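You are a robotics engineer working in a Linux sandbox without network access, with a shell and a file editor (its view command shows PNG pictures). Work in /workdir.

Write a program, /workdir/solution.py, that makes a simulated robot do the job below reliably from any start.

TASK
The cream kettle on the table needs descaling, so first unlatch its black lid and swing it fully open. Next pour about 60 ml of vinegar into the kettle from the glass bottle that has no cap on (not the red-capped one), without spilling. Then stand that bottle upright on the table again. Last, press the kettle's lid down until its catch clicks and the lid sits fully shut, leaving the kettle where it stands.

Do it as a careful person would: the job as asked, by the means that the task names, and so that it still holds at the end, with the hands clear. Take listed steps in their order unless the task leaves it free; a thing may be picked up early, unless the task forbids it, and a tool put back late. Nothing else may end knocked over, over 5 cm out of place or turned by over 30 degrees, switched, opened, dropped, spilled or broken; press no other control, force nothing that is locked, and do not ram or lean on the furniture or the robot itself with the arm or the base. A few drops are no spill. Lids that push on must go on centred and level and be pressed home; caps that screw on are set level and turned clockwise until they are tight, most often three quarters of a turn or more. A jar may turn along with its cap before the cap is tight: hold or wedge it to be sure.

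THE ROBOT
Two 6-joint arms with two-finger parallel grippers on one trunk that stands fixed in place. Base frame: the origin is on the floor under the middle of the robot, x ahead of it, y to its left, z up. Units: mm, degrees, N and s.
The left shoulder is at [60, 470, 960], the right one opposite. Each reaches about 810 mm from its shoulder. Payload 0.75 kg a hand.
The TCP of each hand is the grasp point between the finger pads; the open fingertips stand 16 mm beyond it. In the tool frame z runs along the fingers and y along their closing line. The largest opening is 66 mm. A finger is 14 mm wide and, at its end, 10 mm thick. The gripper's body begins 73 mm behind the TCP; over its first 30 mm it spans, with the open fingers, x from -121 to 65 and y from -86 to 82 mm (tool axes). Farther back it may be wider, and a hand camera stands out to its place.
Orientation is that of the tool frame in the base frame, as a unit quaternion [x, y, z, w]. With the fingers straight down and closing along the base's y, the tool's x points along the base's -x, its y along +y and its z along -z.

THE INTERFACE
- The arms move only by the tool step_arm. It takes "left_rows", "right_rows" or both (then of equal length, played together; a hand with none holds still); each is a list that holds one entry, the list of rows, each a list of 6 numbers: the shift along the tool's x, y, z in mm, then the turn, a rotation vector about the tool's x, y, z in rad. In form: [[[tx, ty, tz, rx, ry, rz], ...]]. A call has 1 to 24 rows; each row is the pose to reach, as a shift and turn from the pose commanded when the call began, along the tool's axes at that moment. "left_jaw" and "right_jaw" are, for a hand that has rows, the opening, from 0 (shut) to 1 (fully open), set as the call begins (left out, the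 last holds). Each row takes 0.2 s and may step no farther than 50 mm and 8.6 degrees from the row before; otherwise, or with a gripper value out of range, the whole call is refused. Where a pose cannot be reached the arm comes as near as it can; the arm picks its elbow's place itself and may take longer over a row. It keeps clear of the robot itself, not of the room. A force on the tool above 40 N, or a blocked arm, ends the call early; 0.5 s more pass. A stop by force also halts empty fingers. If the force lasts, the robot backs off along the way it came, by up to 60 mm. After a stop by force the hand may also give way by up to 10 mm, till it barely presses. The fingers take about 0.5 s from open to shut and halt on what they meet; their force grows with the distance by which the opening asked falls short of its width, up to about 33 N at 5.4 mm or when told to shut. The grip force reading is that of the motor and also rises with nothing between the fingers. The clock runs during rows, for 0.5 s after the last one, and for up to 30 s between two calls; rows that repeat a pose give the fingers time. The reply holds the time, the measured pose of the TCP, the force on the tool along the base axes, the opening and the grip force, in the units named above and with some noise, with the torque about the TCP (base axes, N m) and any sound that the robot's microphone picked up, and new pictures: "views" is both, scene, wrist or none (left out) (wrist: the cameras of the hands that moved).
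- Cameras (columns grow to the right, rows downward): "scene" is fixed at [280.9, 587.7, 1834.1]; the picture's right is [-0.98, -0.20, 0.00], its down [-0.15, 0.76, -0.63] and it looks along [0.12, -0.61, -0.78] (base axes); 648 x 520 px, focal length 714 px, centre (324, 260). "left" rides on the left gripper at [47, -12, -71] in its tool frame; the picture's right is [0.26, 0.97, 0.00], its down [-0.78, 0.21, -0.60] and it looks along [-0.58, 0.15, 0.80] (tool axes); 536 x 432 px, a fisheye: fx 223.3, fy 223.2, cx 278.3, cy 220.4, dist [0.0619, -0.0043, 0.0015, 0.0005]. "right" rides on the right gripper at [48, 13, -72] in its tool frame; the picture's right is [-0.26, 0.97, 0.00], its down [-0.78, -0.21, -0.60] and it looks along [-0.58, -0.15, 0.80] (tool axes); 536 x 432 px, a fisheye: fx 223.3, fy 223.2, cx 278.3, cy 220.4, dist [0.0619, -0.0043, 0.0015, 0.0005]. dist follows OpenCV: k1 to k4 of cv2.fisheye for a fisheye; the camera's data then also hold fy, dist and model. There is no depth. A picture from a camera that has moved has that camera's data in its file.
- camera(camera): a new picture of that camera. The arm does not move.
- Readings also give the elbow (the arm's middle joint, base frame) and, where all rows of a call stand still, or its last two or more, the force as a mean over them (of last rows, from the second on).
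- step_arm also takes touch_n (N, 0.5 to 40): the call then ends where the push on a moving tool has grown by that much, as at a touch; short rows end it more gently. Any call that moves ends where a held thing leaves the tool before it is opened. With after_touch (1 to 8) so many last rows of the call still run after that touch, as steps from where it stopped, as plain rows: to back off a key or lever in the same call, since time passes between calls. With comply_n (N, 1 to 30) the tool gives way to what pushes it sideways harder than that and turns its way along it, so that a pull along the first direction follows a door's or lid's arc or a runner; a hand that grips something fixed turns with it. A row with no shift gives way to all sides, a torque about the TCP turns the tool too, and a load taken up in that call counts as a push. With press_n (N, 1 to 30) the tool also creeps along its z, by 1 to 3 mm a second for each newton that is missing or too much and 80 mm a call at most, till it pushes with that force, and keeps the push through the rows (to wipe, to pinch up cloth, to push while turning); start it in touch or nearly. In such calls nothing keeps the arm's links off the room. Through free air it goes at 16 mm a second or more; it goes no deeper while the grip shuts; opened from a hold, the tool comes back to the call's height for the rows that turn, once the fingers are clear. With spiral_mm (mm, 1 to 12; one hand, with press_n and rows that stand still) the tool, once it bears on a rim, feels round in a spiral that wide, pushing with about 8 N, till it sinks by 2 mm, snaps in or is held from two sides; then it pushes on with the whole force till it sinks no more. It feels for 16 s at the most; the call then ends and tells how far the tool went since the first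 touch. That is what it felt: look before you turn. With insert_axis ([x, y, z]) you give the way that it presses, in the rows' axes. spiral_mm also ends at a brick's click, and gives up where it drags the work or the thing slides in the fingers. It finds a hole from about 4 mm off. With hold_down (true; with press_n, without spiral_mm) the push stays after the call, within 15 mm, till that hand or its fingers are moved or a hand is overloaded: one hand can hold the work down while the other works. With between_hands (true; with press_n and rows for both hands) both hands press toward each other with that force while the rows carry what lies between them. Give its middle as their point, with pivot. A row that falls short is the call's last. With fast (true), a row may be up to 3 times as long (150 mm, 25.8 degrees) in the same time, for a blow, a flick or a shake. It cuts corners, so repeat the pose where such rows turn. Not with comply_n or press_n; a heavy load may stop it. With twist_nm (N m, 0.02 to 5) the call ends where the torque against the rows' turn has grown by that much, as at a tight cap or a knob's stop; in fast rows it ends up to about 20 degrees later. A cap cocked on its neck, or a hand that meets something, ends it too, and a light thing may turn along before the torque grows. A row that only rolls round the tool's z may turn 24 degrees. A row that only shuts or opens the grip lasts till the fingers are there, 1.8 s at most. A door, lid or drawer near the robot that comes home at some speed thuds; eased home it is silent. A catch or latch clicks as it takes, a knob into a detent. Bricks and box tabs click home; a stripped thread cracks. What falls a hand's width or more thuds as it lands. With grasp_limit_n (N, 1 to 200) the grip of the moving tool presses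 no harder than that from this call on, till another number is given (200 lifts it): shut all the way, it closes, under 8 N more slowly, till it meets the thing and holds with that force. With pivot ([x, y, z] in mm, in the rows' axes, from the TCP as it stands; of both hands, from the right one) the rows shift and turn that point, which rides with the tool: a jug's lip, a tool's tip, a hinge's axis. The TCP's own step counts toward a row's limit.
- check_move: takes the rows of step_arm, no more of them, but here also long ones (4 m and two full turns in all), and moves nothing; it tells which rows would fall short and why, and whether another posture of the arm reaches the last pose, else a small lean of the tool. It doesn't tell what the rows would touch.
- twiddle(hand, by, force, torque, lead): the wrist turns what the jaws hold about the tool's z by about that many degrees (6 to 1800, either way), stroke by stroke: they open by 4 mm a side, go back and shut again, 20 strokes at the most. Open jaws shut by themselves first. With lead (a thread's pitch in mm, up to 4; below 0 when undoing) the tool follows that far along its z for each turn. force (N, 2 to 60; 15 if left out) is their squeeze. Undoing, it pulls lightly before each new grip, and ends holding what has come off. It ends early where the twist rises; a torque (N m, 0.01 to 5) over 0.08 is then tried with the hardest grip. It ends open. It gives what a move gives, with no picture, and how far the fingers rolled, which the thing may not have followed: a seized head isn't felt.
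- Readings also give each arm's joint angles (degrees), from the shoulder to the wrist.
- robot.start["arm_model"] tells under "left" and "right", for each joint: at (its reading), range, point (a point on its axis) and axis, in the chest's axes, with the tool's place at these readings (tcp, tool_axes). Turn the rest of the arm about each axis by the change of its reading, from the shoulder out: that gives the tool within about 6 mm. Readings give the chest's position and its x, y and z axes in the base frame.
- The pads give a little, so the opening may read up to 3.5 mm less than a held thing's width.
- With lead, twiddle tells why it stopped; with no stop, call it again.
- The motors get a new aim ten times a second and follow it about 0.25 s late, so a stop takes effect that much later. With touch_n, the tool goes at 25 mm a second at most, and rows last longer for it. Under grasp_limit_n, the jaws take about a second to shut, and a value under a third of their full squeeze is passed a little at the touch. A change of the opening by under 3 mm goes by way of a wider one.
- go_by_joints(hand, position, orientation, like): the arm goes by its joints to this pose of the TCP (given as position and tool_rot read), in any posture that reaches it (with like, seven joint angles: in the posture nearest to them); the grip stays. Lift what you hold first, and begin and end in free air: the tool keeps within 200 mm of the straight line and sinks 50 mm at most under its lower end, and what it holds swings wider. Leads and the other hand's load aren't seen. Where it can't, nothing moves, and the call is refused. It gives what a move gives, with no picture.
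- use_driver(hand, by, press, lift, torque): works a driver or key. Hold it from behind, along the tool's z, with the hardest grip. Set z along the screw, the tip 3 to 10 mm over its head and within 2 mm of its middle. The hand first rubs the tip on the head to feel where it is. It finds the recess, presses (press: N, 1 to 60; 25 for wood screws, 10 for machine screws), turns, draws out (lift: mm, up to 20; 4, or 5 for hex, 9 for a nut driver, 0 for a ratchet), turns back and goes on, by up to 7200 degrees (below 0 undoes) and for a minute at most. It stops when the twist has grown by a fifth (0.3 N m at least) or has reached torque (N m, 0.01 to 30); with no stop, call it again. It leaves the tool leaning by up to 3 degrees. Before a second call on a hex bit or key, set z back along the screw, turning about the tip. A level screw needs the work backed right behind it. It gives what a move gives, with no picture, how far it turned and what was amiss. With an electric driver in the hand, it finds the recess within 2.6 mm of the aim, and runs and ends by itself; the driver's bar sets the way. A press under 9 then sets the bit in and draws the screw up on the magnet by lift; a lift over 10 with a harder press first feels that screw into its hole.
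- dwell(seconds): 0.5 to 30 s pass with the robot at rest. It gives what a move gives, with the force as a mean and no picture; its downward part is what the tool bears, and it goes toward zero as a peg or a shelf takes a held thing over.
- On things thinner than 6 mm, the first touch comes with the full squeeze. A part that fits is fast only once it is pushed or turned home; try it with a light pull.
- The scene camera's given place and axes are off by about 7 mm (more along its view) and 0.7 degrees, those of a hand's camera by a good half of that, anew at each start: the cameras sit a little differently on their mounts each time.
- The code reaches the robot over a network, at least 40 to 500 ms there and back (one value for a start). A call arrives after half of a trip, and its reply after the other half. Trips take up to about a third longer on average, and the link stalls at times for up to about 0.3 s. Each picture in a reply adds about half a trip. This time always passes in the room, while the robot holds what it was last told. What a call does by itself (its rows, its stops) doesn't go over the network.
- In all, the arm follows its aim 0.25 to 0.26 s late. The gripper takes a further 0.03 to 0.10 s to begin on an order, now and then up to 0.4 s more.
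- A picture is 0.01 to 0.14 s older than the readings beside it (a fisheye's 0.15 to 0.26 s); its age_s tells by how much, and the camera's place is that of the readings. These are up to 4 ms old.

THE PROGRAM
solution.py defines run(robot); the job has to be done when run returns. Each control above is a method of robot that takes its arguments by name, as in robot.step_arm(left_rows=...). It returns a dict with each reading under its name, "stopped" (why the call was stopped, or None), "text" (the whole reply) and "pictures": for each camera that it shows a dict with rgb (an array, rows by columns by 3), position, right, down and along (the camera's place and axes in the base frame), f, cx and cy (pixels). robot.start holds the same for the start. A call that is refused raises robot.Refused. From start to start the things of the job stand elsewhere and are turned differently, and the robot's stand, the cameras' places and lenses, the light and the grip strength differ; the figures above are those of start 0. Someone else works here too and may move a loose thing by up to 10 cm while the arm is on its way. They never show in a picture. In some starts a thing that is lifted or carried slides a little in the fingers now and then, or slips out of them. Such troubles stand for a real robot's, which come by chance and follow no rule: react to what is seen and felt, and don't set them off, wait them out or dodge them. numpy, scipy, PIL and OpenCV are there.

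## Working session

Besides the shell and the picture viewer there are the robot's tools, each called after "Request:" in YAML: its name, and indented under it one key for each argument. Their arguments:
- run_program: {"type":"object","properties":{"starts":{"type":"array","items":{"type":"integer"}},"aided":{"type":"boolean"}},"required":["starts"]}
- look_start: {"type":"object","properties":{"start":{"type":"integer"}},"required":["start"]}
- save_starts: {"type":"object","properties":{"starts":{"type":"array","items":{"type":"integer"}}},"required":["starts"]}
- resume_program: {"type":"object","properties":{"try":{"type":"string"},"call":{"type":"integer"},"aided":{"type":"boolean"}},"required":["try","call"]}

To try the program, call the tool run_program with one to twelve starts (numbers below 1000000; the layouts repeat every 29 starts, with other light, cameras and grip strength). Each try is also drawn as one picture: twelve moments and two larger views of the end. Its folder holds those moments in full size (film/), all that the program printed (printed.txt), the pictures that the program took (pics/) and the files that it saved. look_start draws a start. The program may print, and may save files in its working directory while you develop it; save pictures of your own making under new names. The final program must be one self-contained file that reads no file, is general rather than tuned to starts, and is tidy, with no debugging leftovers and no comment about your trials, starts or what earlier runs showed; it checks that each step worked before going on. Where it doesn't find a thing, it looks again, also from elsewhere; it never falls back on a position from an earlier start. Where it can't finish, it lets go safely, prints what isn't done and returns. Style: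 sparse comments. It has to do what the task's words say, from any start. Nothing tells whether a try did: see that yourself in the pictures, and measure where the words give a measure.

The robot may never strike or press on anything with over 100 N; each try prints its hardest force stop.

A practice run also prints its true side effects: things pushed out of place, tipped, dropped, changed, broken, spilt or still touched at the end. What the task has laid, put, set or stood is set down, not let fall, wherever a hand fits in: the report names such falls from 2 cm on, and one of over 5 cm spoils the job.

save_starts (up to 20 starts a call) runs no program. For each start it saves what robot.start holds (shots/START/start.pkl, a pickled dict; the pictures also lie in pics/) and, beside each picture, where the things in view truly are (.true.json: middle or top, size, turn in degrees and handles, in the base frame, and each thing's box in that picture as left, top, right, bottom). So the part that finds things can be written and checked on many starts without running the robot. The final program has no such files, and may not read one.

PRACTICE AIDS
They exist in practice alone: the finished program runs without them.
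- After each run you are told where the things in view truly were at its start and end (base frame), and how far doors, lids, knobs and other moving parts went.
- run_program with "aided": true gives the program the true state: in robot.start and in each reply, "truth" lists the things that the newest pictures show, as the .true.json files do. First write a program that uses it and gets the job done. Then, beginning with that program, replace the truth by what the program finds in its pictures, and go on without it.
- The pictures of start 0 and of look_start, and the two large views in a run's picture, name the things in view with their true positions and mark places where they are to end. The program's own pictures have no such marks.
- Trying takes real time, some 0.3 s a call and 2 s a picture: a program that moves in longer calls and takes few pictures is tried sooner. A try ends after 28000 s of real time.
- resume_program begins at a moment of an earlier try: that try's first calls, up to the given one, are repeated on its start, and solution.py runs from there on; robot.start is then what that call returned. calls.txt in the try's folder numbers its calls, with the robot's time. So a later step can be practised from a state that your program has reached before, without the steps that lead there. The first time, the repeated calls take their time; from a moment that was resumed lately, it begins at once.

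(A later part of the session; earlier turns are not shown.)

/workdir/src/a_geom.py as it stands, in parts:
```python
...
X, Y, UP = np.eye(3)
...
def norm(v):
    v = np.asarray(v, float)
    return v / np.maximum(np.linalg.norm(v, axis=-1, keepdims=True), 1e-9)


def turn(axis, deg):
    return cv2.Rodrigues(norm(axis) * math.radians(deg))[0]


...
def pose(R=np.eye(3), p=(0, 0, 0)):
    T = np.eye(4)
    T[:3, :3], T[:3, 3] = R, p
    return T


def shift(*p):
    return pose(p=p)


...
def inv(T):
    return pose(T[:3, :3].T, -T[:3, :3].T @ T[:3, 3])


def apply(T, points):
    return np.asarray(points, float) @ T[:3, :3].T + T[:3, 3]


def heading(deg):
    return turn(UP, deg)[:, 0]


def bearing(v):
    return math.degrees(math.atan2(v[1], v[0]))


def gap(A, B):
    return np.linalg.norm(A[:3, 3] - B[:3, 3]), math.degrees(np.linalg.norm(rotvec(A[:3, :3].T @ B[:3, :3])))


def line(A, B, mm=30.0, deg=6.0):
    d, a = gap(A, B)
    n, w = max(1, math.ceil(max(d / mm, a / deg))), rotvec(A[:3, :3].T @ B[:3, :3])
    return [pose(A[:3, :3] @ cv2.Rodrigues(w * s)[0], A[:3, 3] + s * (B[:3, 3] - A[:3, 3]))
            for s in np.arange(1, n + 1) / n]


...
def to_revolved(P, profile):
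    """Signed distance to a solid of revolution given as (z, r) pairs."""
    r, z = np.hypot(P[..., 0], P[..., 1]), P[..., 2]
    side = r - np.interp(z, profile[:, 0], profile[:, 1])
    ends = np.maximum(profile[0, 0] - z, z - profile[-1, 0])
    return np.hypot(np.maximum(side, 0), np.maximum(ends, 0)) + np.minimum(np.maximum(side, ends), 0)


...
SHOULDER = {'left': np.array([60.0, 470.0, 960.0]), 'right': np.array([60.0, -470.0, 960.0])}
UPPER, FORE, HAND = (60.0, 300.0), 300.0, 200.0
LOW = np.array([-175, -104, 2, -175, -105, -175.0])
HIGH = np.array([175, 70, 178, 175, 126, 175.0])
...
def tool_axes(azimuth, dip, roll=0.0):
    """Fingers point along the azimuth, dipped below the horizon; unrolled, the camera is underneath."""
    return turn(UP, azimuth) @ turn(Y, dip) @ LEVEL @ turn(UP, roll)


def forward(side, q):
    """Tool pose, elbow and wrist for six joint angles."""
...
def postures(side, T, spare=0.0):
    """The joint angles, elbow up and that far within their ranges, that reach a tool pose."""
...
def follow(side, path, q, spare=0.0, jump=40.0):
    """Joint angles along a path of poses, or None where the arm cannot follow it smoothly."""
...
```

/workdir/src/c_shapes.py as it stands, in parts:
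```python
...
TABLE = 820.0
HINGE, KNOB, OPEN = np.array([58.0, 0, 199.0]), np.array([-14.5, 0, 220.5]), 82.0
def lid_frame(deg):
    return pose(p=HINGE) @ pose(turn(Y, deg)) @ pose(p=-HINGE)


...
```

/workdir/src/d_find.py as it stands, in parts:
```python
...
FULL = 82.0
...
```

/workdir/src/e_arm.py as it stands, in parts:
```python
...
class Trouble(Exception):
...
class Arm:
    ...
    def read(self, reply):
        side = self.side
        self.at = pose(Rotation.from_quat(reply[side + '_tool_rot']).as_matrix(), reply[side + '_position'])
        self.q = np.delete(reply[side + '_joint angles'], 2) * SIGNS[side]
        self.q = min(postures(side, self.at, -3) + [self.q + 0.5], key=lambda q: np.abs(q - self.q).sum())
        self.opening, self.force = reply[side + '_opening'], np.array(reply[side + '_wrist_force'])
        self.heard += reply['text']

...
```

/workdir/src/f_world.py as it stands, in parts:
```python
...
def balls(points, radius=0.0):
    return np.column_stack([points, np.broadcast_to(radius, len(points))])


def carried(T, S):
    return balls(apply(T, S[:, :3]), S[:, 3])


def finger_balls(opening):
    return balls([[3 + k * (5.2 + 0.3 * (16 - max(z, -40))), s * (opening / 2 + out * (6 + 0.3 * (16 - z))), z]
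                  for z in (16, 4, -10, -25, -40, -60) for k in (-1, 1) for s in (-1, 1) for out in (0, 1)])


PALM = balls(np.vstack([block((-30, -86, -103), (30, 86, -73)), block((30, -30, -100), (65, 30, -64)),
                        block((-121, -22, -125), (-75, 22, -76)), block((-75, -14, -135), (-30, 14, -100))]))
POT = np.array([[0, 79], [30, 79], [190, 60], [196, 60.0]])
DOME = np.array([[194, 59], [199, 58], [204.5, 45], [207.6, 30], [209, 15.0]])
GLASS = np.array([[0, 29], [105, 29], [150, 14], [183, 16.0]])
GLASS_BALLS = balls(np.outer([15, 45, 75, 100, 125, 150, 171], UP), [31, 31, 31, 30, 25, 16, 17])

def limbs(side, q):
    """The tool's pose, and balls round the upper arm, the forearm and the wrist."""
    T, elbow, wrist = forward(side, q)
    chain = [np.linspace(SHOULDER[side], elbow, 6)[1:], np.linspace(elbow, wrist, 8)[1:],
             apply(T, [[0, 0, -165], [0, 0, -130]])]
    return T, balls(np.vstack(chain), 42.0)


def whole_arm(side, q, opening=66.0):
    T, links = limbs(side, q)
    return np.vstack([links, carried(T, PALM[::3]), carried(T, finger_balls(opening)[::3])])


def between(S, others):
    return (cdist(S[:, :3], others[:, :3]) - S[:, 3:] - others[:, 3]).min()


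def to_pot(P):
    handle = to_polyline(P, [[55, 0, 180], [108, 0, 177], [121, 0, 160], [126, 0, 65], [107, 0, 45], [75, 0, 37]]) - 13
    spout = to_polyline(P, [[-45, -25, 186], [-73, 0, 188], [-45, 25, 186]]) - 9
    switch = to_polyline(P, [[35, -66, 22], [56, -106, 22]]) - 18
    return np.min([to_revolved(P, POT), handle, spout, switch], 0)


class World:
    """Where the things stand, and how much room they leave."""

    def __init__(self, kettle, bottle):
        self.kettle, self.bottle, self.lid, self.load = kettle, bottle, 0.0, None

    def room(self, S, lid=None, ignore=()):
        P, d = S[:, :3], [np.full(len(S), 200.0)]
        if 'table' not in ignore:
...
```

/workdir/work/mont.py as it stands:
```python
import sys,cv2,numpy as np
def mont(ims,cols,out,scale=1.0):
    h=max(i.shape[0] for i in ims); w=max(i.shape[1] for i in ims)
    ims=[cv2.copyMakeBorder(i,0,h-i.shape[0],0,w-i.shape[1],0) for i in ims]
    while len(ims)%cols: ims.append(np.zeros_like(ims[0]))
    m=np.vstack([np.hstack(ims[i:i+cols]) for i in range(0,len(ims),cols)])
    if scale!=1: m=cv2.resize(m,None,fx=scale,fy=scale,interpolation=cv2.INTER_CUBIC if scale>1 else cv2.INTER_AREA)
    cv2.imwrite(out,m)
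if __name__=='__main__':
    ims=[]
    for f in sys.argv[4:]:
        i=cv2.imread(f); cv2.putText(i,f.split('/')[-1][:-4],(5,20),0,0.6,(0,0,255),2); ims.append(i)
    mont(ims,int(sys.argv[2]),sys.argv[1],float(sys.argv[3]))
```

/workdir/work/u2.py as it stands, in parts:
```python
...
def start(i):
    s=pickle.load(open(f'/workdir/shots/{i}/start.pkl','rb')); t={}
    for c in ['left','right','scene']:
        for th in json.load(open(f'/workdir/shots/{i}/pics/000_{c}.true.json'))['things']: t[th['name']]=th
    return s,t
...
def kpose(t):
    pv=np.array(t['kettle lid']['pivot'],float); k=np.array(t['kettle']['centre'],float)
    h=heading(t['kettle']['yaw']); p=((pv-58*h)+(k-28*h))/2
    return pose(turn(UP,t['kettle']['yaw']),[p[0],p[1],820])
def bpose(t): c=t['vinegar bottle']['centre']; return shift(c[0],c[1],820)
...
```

```bash
cd /workdir && python3 - <<'E'
s=open('src/f_world.py').read()
i=s.index('class World:')
s=s[:i]+'''class Thing:
    """place is where it stands; seen is where the readings of the arm that last looked put it."""

    def __init__(self, shape, setting):
        self.shape, self.setting = shape, setting
        self.place = self.seen = shift(2000, 0, TABLE)


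class World:
    def __init__(self):
        self.kettle, self.bottle = Thing(Kettle, 0.0), Thing(Bottle, FULL)
        self.holder, self.load = None, None

    def room(self, S, lid=None, ignore=''):
        """The least distance from these balls to the table, the clutter at its back and the things."""
        P, far = S[:, :3], max(self.kettle.place[0, 3], self.bottle.place[0, 3]) + 130
        d = [P[:, 2] - TABLE - 15 * (P[:, 0] < 220), np.maximum(far - P[:, 0], P[:, 2] - TABLE - 130), P[:, 0] + 100]
        if not self.holder and ignore != 'bottle':
            d.append(to_revolved(apply(inv(self.bottle.place), P), GLASS))
        d, P = np.min(d, 0), apply(inv(self.kettle.place), P)
        near = np.linalg.norm(P - [20, 0, 160], axis=1) < 260
        if near.any():
            on_lid = apply(inv(lid_frame(self.kettle.setting if lid is None else lid)), P[near])
            lid_parts = [to_plate(on_lid), np.linalg.norm(on_lid - KNOB, axis=1) - 12] if ignore != 'lid' else []
            d[near] = np.min([d[near], to_pot(P[near])] + lid_parts, 0)
        return (d - S[:, 3]).min()

    def arm_room(self, side, q, others=None, lid=None, fingers=True):
        """The room round an arm and its load."""
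        T, links = limbs(side, q)
        palm = carried(T, PALM)
        S = [links, palm] + [carried(T, OPEN_FINGERS)] * fingers
        if self.holder == side:
            S.append(carried(T @ self.load, GLASS_BALLS))
        S, own = np.vstack(S), between(palm, links[:11]) + 15
        return min(self.room(S, lid), own if own < 15 else 200, 200 if others is None else between(S, others) - 15)
'''
s=s.replace('''def limbs(''','''def to_plate(P):
    return np.maximum(to_revolved(P, DOME), -43 - P[:, 0])


def limbs(''').replace("POT = np","OPEN_FINGERS = finger_balls(66)\nPOT = np").replace('''def whole_arm(side, q, opening=66.0):''','''def whole_arm(side, q):''').replace("finger_balls(opening)[::3]","OPEN_FINGERS[::3]")
open('src/f_world.py','w').write(s)
E
cat > src/g_plan.py <<'E'


# ---- Planning ----

REACH, SWING = 598.0, 85.0
KNOB_OPENING, GRIP_HEIGHT = 48.0, 85.0
JOINT_STEP = np.array([3.5, 3.5, 4.5, 7, 7, 7])


def leaned(side, T, reach=REACH):
    """The pose, turned about the fingertips as far as it takes to bring the wrist within reach."""
    tip, length = apply(T, [0, 0, 9]), HAND + 9
    way = SHOULDER[side] - tip
    allowed = (way @ way + length ** 2 - reach ** 2) / (2 * np.linalg.norm(way) * length)
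    over = math.degrees(math.acos(np.clip(-T[:3, 2] @ norm(way), -1, 1)) - math.acos(np.clip(allowed, -1, 1)))
    return T if over <= 0 else pose(p=tip) @ pose(turn(np.cross(way, T[:3, 2]), over)) @ pose(p=-tip) @ T


def tracks(side, path):
    """The ways in which an arm can follow a path, each with a cost for coming near its limits."""
    for q in postures(side, path[0], 2):
        qs = follow(side, path, q, 2, 45)
        if qs is not None:
            spare, bend = min((qs - LOW).min(), (HIGH - qs).min()), np.abs(qs[:, 4]).min()
            yield qs, max(0, 12 - spare) * 1.5 + max(0, 20 - bend) + np.abs(np.diff(qs, axis=0)).max() / 10


def cheapest(options, judge, enough=12):
    """Options come with a least cost; judge yields (further cost, plan) pairs. Returns (cost, plan) or None."""
    best, found = None, 0
    for cost, option in sorted(options, key=lambda o: o[0]):
        if best and (cost >= best[0] or found >= enough):
            break
        for more, plan in judge(option):
            found += 1
            if not best or cost + more < best[0]:
                best = cost + more, plan
    return best


def timed(corners, pace=1.0):
    """Rows of joint angles through the corners, easing in and out."""
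    corners = np.array(corners)
    s = np.r_[0, np.cumsum(np.abs(np.diff(corners, axis=0) / JOINT_STEP).max(1) / pace + 1e-6)]
    steps = np.r_[0.3, 0.65, np.ones(max(0, math.ceil(s[-1] - 1.9))), 0.65, 0.3]
    return np.column_stack([np.interp(np.cumsum(steps) / steps.sum() * s[-1], s, c) for c in corners.T])


def route(world, side, q0, q1, others, wanted=45.0):
    """Corners of a free way between two postures. A held bottle stays about upright."""
    ends = [(forward(side, q)[0], world.arm_room(side, q, others) - 3) for q in (q0, q1)]

    def free(corners, wanted):
        qs = timed(corners)
        for i in np.argsort(np.abs(np.arange(len(qs)) - len(qs) / 2) % 4, kind='stable'):
            T = forward(side, qs[i])[0]
            if world.holder == side and (T @ world.load)[2, 2] < 0.8:
                return False
            if world.arm_room(side, qs[i], others) < min([wanted] + [room + 0.2 * gap(T, E)[0] for E, room in ends]):
                return False
        return True

    def raised(q, mm):
        near = postures(side, leaned(side, shift(0, 0, mm) @ forward(side, q)[0], 580))
        return [min(near, key=lambda other: np.abs(other - q).sum())] if near else []

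    rng = np.random.default_rng(0)
    ways = [[q0, q1]] + [[q0] + raised(q0, a) + raised(q1, b) + [q1] for a in (0, 50, 100, 170) for b in (0, 50, 100, 170)]
    for _ in range(250):
        scatter = rng.uniform(0.3, 1.3) * np.array([18, 18, 22, 35, 30, 35])
        vias = [q0 + u * (q1 - q0) + rng.normal(size=6) * scatter - [0, 8, 0, 0, 0, 0]
                for u in np.sort(rng.uniform(size=rng.integers(1, 3)))]
        ways.append([q0] + [np.clip(q, LOW + [8, 8, 25, 8, 8, 8], HIGH - 8) for q in vias] + [q1])
    ways.sort(key=lambda corners: len(timed(corners)))
    for share in (1.0, 0.6):
        for corners in ways:
            if free(corners, wanted * share):
                return corners
    raise Trouble('no free way for the %s arm' % side)


def knob_grasp(azimuth, dip, roll):
    return pose(tool_axes(azimuth, dip, roll), KNOB) @ shift(-3, 0, -9)


def at_knob(side, K, grasp, lid, back=0.0, reach=REACH):
    return leaned(side, leaned(side, K @ lid_frame(lid) @ grasp, reach) @ shift(0, 0, -back), reach)


def plan_lid(world, start, choices=None):
    """Which arm takes the knob, and how: (cost, (side, (azimuth, dip, roll), posture 80 mm short of it))."""
    K, end = world.kettle.place, SWING if start < 40 else 0.0
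    stages = [(start, 80), (start, 35)] + [(a, 0) for a in np.linspace(start, end, 8)] + [(end, 35), (end, 70)]
    fingers = finger_balls(26)
    options = []
    for side, how in choices or [(side, (azimuth, dip, roll)) for side in SHOULDER for azimuth in range(0, 360, 10)
                                 for dip in (15, 20, 25, 30, 40, 50, 60, 70, 80, 90) for roll in (0, 180)]:
        G = knob_grasp(*how)
        lean = max(gap(K @ lid_frame(a) @ G, at_knob(side, K, G, a, 0, REACH - 12))[1] for a in (0, SWING / 2, SWING))
        if lean < 28:
            options.append((lean + max(0, 40 - how[1]) * 0.2 + 6 * (how[1] < 50 and how[2] == 0), (side, how)))

    def judge(option):
        side, G = option[0], knob_grasp(*option[1])
        path = [at_knob(side, K, G, lid, back, REACH - 12) for lid, back in stages]
        for qs, cost in tracks(side, path):
            room = over_lid = 200
            for (lid, _), T, q in zip(stages, path, qs):
                room = min(room, world.arm_room(side, q, lid=lid, fingers=False),
                           world.room(carried(T, OPEN_FINGERS), lid, 'lid'))
                over_lid = min(over_lid, to_plate(apply(inv(K @ lid_frame(lid)) @ T, fingers[:, :3])).min())
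                if room < 7 or over_lid < -3:
                    break
            else:
                yield cost + max(0, 20 - room) + 2 * max(0, 3 - over_lid), (*option, qs[0])

    return cheapest(options, judge, 60)


def bottle_grasp(azimuth):
    return pose(tool_axes(azimuth, 10), [0, 0, GRIP_HEIGHT]) @ shift(-3, 0, 4)


def plan_pick(world, side):
    """(cost, (azimuth, posture from which the hand looks at the bottle))."""
    B = world.bottle.place
    ahead = bearing(B[:3, 3] - SHOULDER[side])

    def judge(azimuth):
        G = bottle_grasp(azimuth)
        path = [shift(0, 0, up) @ B @ G @ shift(0, 0, -back) for up, back in ((50, 120), (0, 80), (0, 40), (0, 0), (40, 0), (80, 0))]
        if all(leaned(side, T, REACH - 15) is T for T in path):
            for qs, cost in tracks(side, path):
                arms = [np.vstack([links, carried(T, PALM), carried(T, OPEN_FINGERS)]) for T, links in (limbs(side, q) for q in qs)]
                room = min(world.room(S, ignore='bottle') for S in arms)
                if room > 8:
                    yield cost + max(0, 30 - room) + abs(qs[3, 3]) / 20, (azimuth, qs[0])

    return cheapest([(abs(off) / 10, ahead + off) for off in range(-80, 81, 10)], judge, 40)


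def pouring(K, load, how, tilt):
    """The tool's pose for a tilt of the bottle. It lies on that side of the kettle, at that height, spun so far."""
    side, spin, height = how
    own = load @ pose(turn(UP, bearing(inv(load)[:3, 2]) - spin))
    away = max(0.0, 1 - tilt / 70)
    middle = heading(side) * (20 + 183 - GRIP_HEIGHT + 35 * away) + UP * (height + 20 * away)
    return K @ pose(turn(UP, side) @ turn(Y, -tilt), middle) @ shift(0, 0, -GRIP_HEIGHT) @ inv(own)


def plan_pour(world, side, load):
    """(cost, (how, posture with the bottle still upright)); low pours from a level hand cost least."""
    K, tilts = world.kettle.place, (0, 15, 30, 45, 60, 75, 92)
    hand = np.vstack([PALM, OPEN_FINGERS, carried(load, GLASS_BALLS), balls([[0, 0, -130], [0, 0, -165], [0, 0, -200]], 42)])
    options = [(0.3 * (height - 240) + 0.3 * abs(abs(spin) - 90), (at, spin, height)) for at in range(0, 360, 10)
               for spin in (-120, -105, -90, -75, 75, 90, 105, 120) for height in range(240, 361, 10)]

    def judge(how):
        last = pouring(K, load, how, tilts[-1])
        if leaned(side, last, REACH - 15) is not last or world.room(carried(last, hand)) < 16:
            return
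        path = [pouring(K, load, how, tilt) for tilt in tilts]
        if all(leaned(side, T, REACH - 15) is T for T in path):
            for qs, cost in tracks(side, path):
                room = min(min(world.arm_room(side, q) for q in qs), min(world.room(carried(T, hand)) for T in path))
                if room >= 16:
                    yield cost + 0.8 * max(0, 24 - room), (how, qs[0])

    return cheapest(options, judge, 40)
E
cd work && cat > t_plan.py <<'E'
from u2 import *
home=np.array([0,-19.2,90.9,0,108.9,0.])
for i in range(29):
    s,t=start(i); W=World(); W.kettle.place=kpose(t); W.bottle.place=bpose(t); t0=time.time()
    a=plan_lid(W,0); t1=time.time()
    r1=a and len(timed(route(W,a[1][0],home,a[1][2],whole_arm('left' if a[1][0]=='right' else 'right',home))))
    W.kettle.setting=82; b=plan_lid(W,82); t2=time.time(); c=plan_pick(W,'right')
    load=inv(bottle_grasp(c[1][0])); W.holder,W.load='right',load; d=plan_pour(W,'right',load); t3=time.time()
    qup=follow('right',line(forward('right',c[1][1])[0],shift(0,0,80)@W.bottle.place@bottle_grasp(c[1][0])),c[1][1])[-1]
    try: r2=len(timed(route(W,'right',qup,d[1][1],whole_arm('left',home))))
    except Trouble: r2=None
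    f=lambda p:p and (round(p[0]),)+p[1][:-1]
    print(i,f(a),r1,f(b),'|',round(c[0]),round(c[1][0]),qup[3:].round(),'|',f(d),d[1][1][3:].round(),r2,'| t',round(t1-t0),round(t2-t1),round(t3-t2),round(time.time()-t3),flush=True)
E
python3 t_plan.py
```

```text
0 (10, 'right', (110, 20, 180)) 22 (10, 'right', (110, 20, 180)) | 2 30 [  0. -32.  -0.] | (33, (270, -90, 340)) [ 76.  51. -80.] 18 | t 4 4 2 0
1 (5, 'left', (100, 40, 180)) 23 (5, 'left', (100, 40, 180)) | 2 41 [  0. -40.   0.] | (32, (270, -105, 320)) [-56.  23.  57.] 23 | t 6 5 2 1
2 (6, 'left', (0, 70, 0)) 20 (7, 'left', (0, 80, 0)) | 6 80 [-47. -51.  27.] | (10, (220, 105, 250)) [-95.  50. 111.] 17 | t 5 5 4 0
3 (5, 'left', (110, 40, 180)) 18 (5, 'left', (110, 40, 180)) | 3 19 [ -0. -42.   0.] | (9, (90, -105, 240)) [  94.   50. -107.] 18 | t 6 6 1 0
4 (6, 'left', (210, 70, 180)) 25 (5, 'left', (210, 70, 0)) | 6 52 [-26. -46.  15.] | (9, (140, -105, 250)) [  91.   64. -114.] 21 | t 10 8 5 0
5 (5, 'left', (110, 40, 180)) 22 (5, 'left', (110, 40, 180)) | 2 51 [ -0. -41.   0.] | (37, (80, 105, 340)) [ 61.  22. -62.] 18 | t 9 10 5 0
6 (6, 'left', (110, 30, 180)) 24 (6, 'left', (110, 30, 180)) | 6 79 [-47. -51.  27.] | (32, (260, -120, 310)) [-73.  49.  76.] 23 | t 11 10 4 0
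7 (5, 'left', (110, 40, 180)) 21 (5, 'left', (110, 40, 180)) | 2 27 [ -0. -40.  -0.] | (35, (270, -120, 310)) [-77.  49.  82.] 33 | t 9 9 5 1
8 (9, 'right', (100, 25, 180)) 24 (9, 'right', (90, 25, 180)) | 2 37 [  0. -38.  -0.] | (33, (270, -90, 340)) [ 82.  45. -88.] 16 | t 8 7 4 0
9 (4, 'left', (130, 90, 180)) 17 (4, 'left', (120, 90, 180)) | 2 36 [ -0. -39.   0.] | (9, (140, -105, 250)) [  88.   66. -109.] 18 | t 9 8 4 0
10 (6, 'right', (120, 70, 0)) 20 (5, 'right', (140, 70, 180)) | 6 41 [-48. -52.  27.] | (11, (180, -90, 260)) [ 98. -52. -91.] 32 | t 11 10 1 3
11 (7, 'right', (250, 30, 180)) 21 (7, 'right', (250, 30, 180)) | 2 29 [  0. -30.   0.] | (29, (180, 105, 260)) [ 72.  39. -75.] 17 | t 9 8 4 0
12 (7, 'left', (110, 30, 180)) 24 (7, 'left', (110, 30, 180)) | 2 37 [  0. -40.  -0.] | (32, (260, -120, 310)) [-75.  39.  79.] 33 | t 9 11 4 2
13 (7, 'left', (110, 25, 180)) 24 (7, 'left', (110, 25, 180)) | 2 33 [ -0. -41.   0.] | (32, (250, -120, 310)) [-73.  49.  76.] 34 | t 11 9 3 2
14 (5, 'left', (160, 80, 180)) 18 (5, 'left', (160, 80, 180)) | 5 48 [-26. -46.  15.] | (9, (110, -105, 240)) [ 108.   31. -117.] 22 | t 11 11 6 1
15 (11, 'right', (100, 20, 180)) 22 (11, 'right', (100, 20, 180)) | 2 33 [ -0. -30.   0.] | (31, (260, -105, 320)) [ 82.  28. -86.] 16 | t 8 6 3 0
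16 (8, 'right', (110, 30, 180)) 27 (8, 'right', (110, 30, 180)) | 4 33 [  0. -43.  -0.] | (32, (250, -120, 310)) [-77.  51.  82.] 30 | t 8 7 5 2
17 (5, 'left', (210, 70, 180)) 21 (5, 'left', (210, 70, 180)) | 2 30 [ -0. -36.   0.] | (10, (140, -105, 250)) [  96.   42. -106.] 18 | t 12 10 6 0
18 (6, 'right', (110, 40, 180)) 18 (5, 'right', (110, 40, 180)) | 8 68 [-75. -67.  35.] | (8, (250, 105, 240)) [-79.  91. 115.] 25 | t 8 7 3 0
19 (5, 'left', (210, 70, 180)) 24 (5, 'left', (210, 70, 180)) | 2 31 [  0. -40.   0.] | (9, (110, -105, 240)) [ 112.   29. -120.] 20 | t 10 8 2 0
20 (6, 'left', (260, 40, 180)) 23 (6, 'left', (260, 40, 180)) | 2 33 [  0. -41.  -0.] | (17, (180, 120, 240)) [ 86.  43. -94.] 24 | t 9 9 2 1
21 (4, 'left', (100, 90, 180)) 20 (4, 'left', (90, 90, 180)) | 2 42 [ -0. -42.   0.] | (9, (140, -105, 250)) [  96.   56. -115.] 21 | t 7 7 3 1
22 (9, 'right', (100, 25, 180)) 24 (9, 'right', (100, 25, 180)) | 8 -19 [ 73. -66. -34.] | (32, (270, -105, 320)) [ 91.  32. -97.] 17 | t 8 6 3 0
23 (5, 'left', (60, 80, 0)) 15 (5, 'left', (60, 80, 0)) | 3 46 [ -0. -42.   0.] | (32, (90, 105, 320)) [ 61.  28. -62.] 22 | t 6 7 3 0
24 (7, 'right', (100, 25, 180)) 20 (7, 'right', (100, 25, 180)) | 2 39 [ -0. -41.   0.] | (24, (180, -105, 250)) [-73.  32.  77.] 24 | t 6 4 2 0
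25 (5, 'left', (250, 40, 180)) 17 (5, 'left', (250, 40, 180)) | 2 45 [  0. -35.  -0.] | (9, (250, 105, 240)) [-93.  61. 115.] 19 | t 6 6 3 0
26 (7, 'right', (70, 30, 180)) 22 (6, 'right', (110, 40, 180)) | 2 31 [ -0. -40.  -0.] | (32, (310, 90, 340)) [-79.  60.  84.] 18 | t 6 5 3 0
27 (17, 'right', (90, 15, 180)) 23 (17, 'right', (90, 15, 180)) | 2 30 [  0. -38.  -0.] | (10, (270, 90, 260)) [-82.  80.  99.] 19 | t 4 4 1 0
28 (5, 'left', (200, 80, 180)) 24 (5, 'left', (200, 80, 180)) | 9 85 [-88. -52.  74.] | (9, (140, -105, 250)) [  87.   71. -112.] 34 | t 9 8 4 1
```

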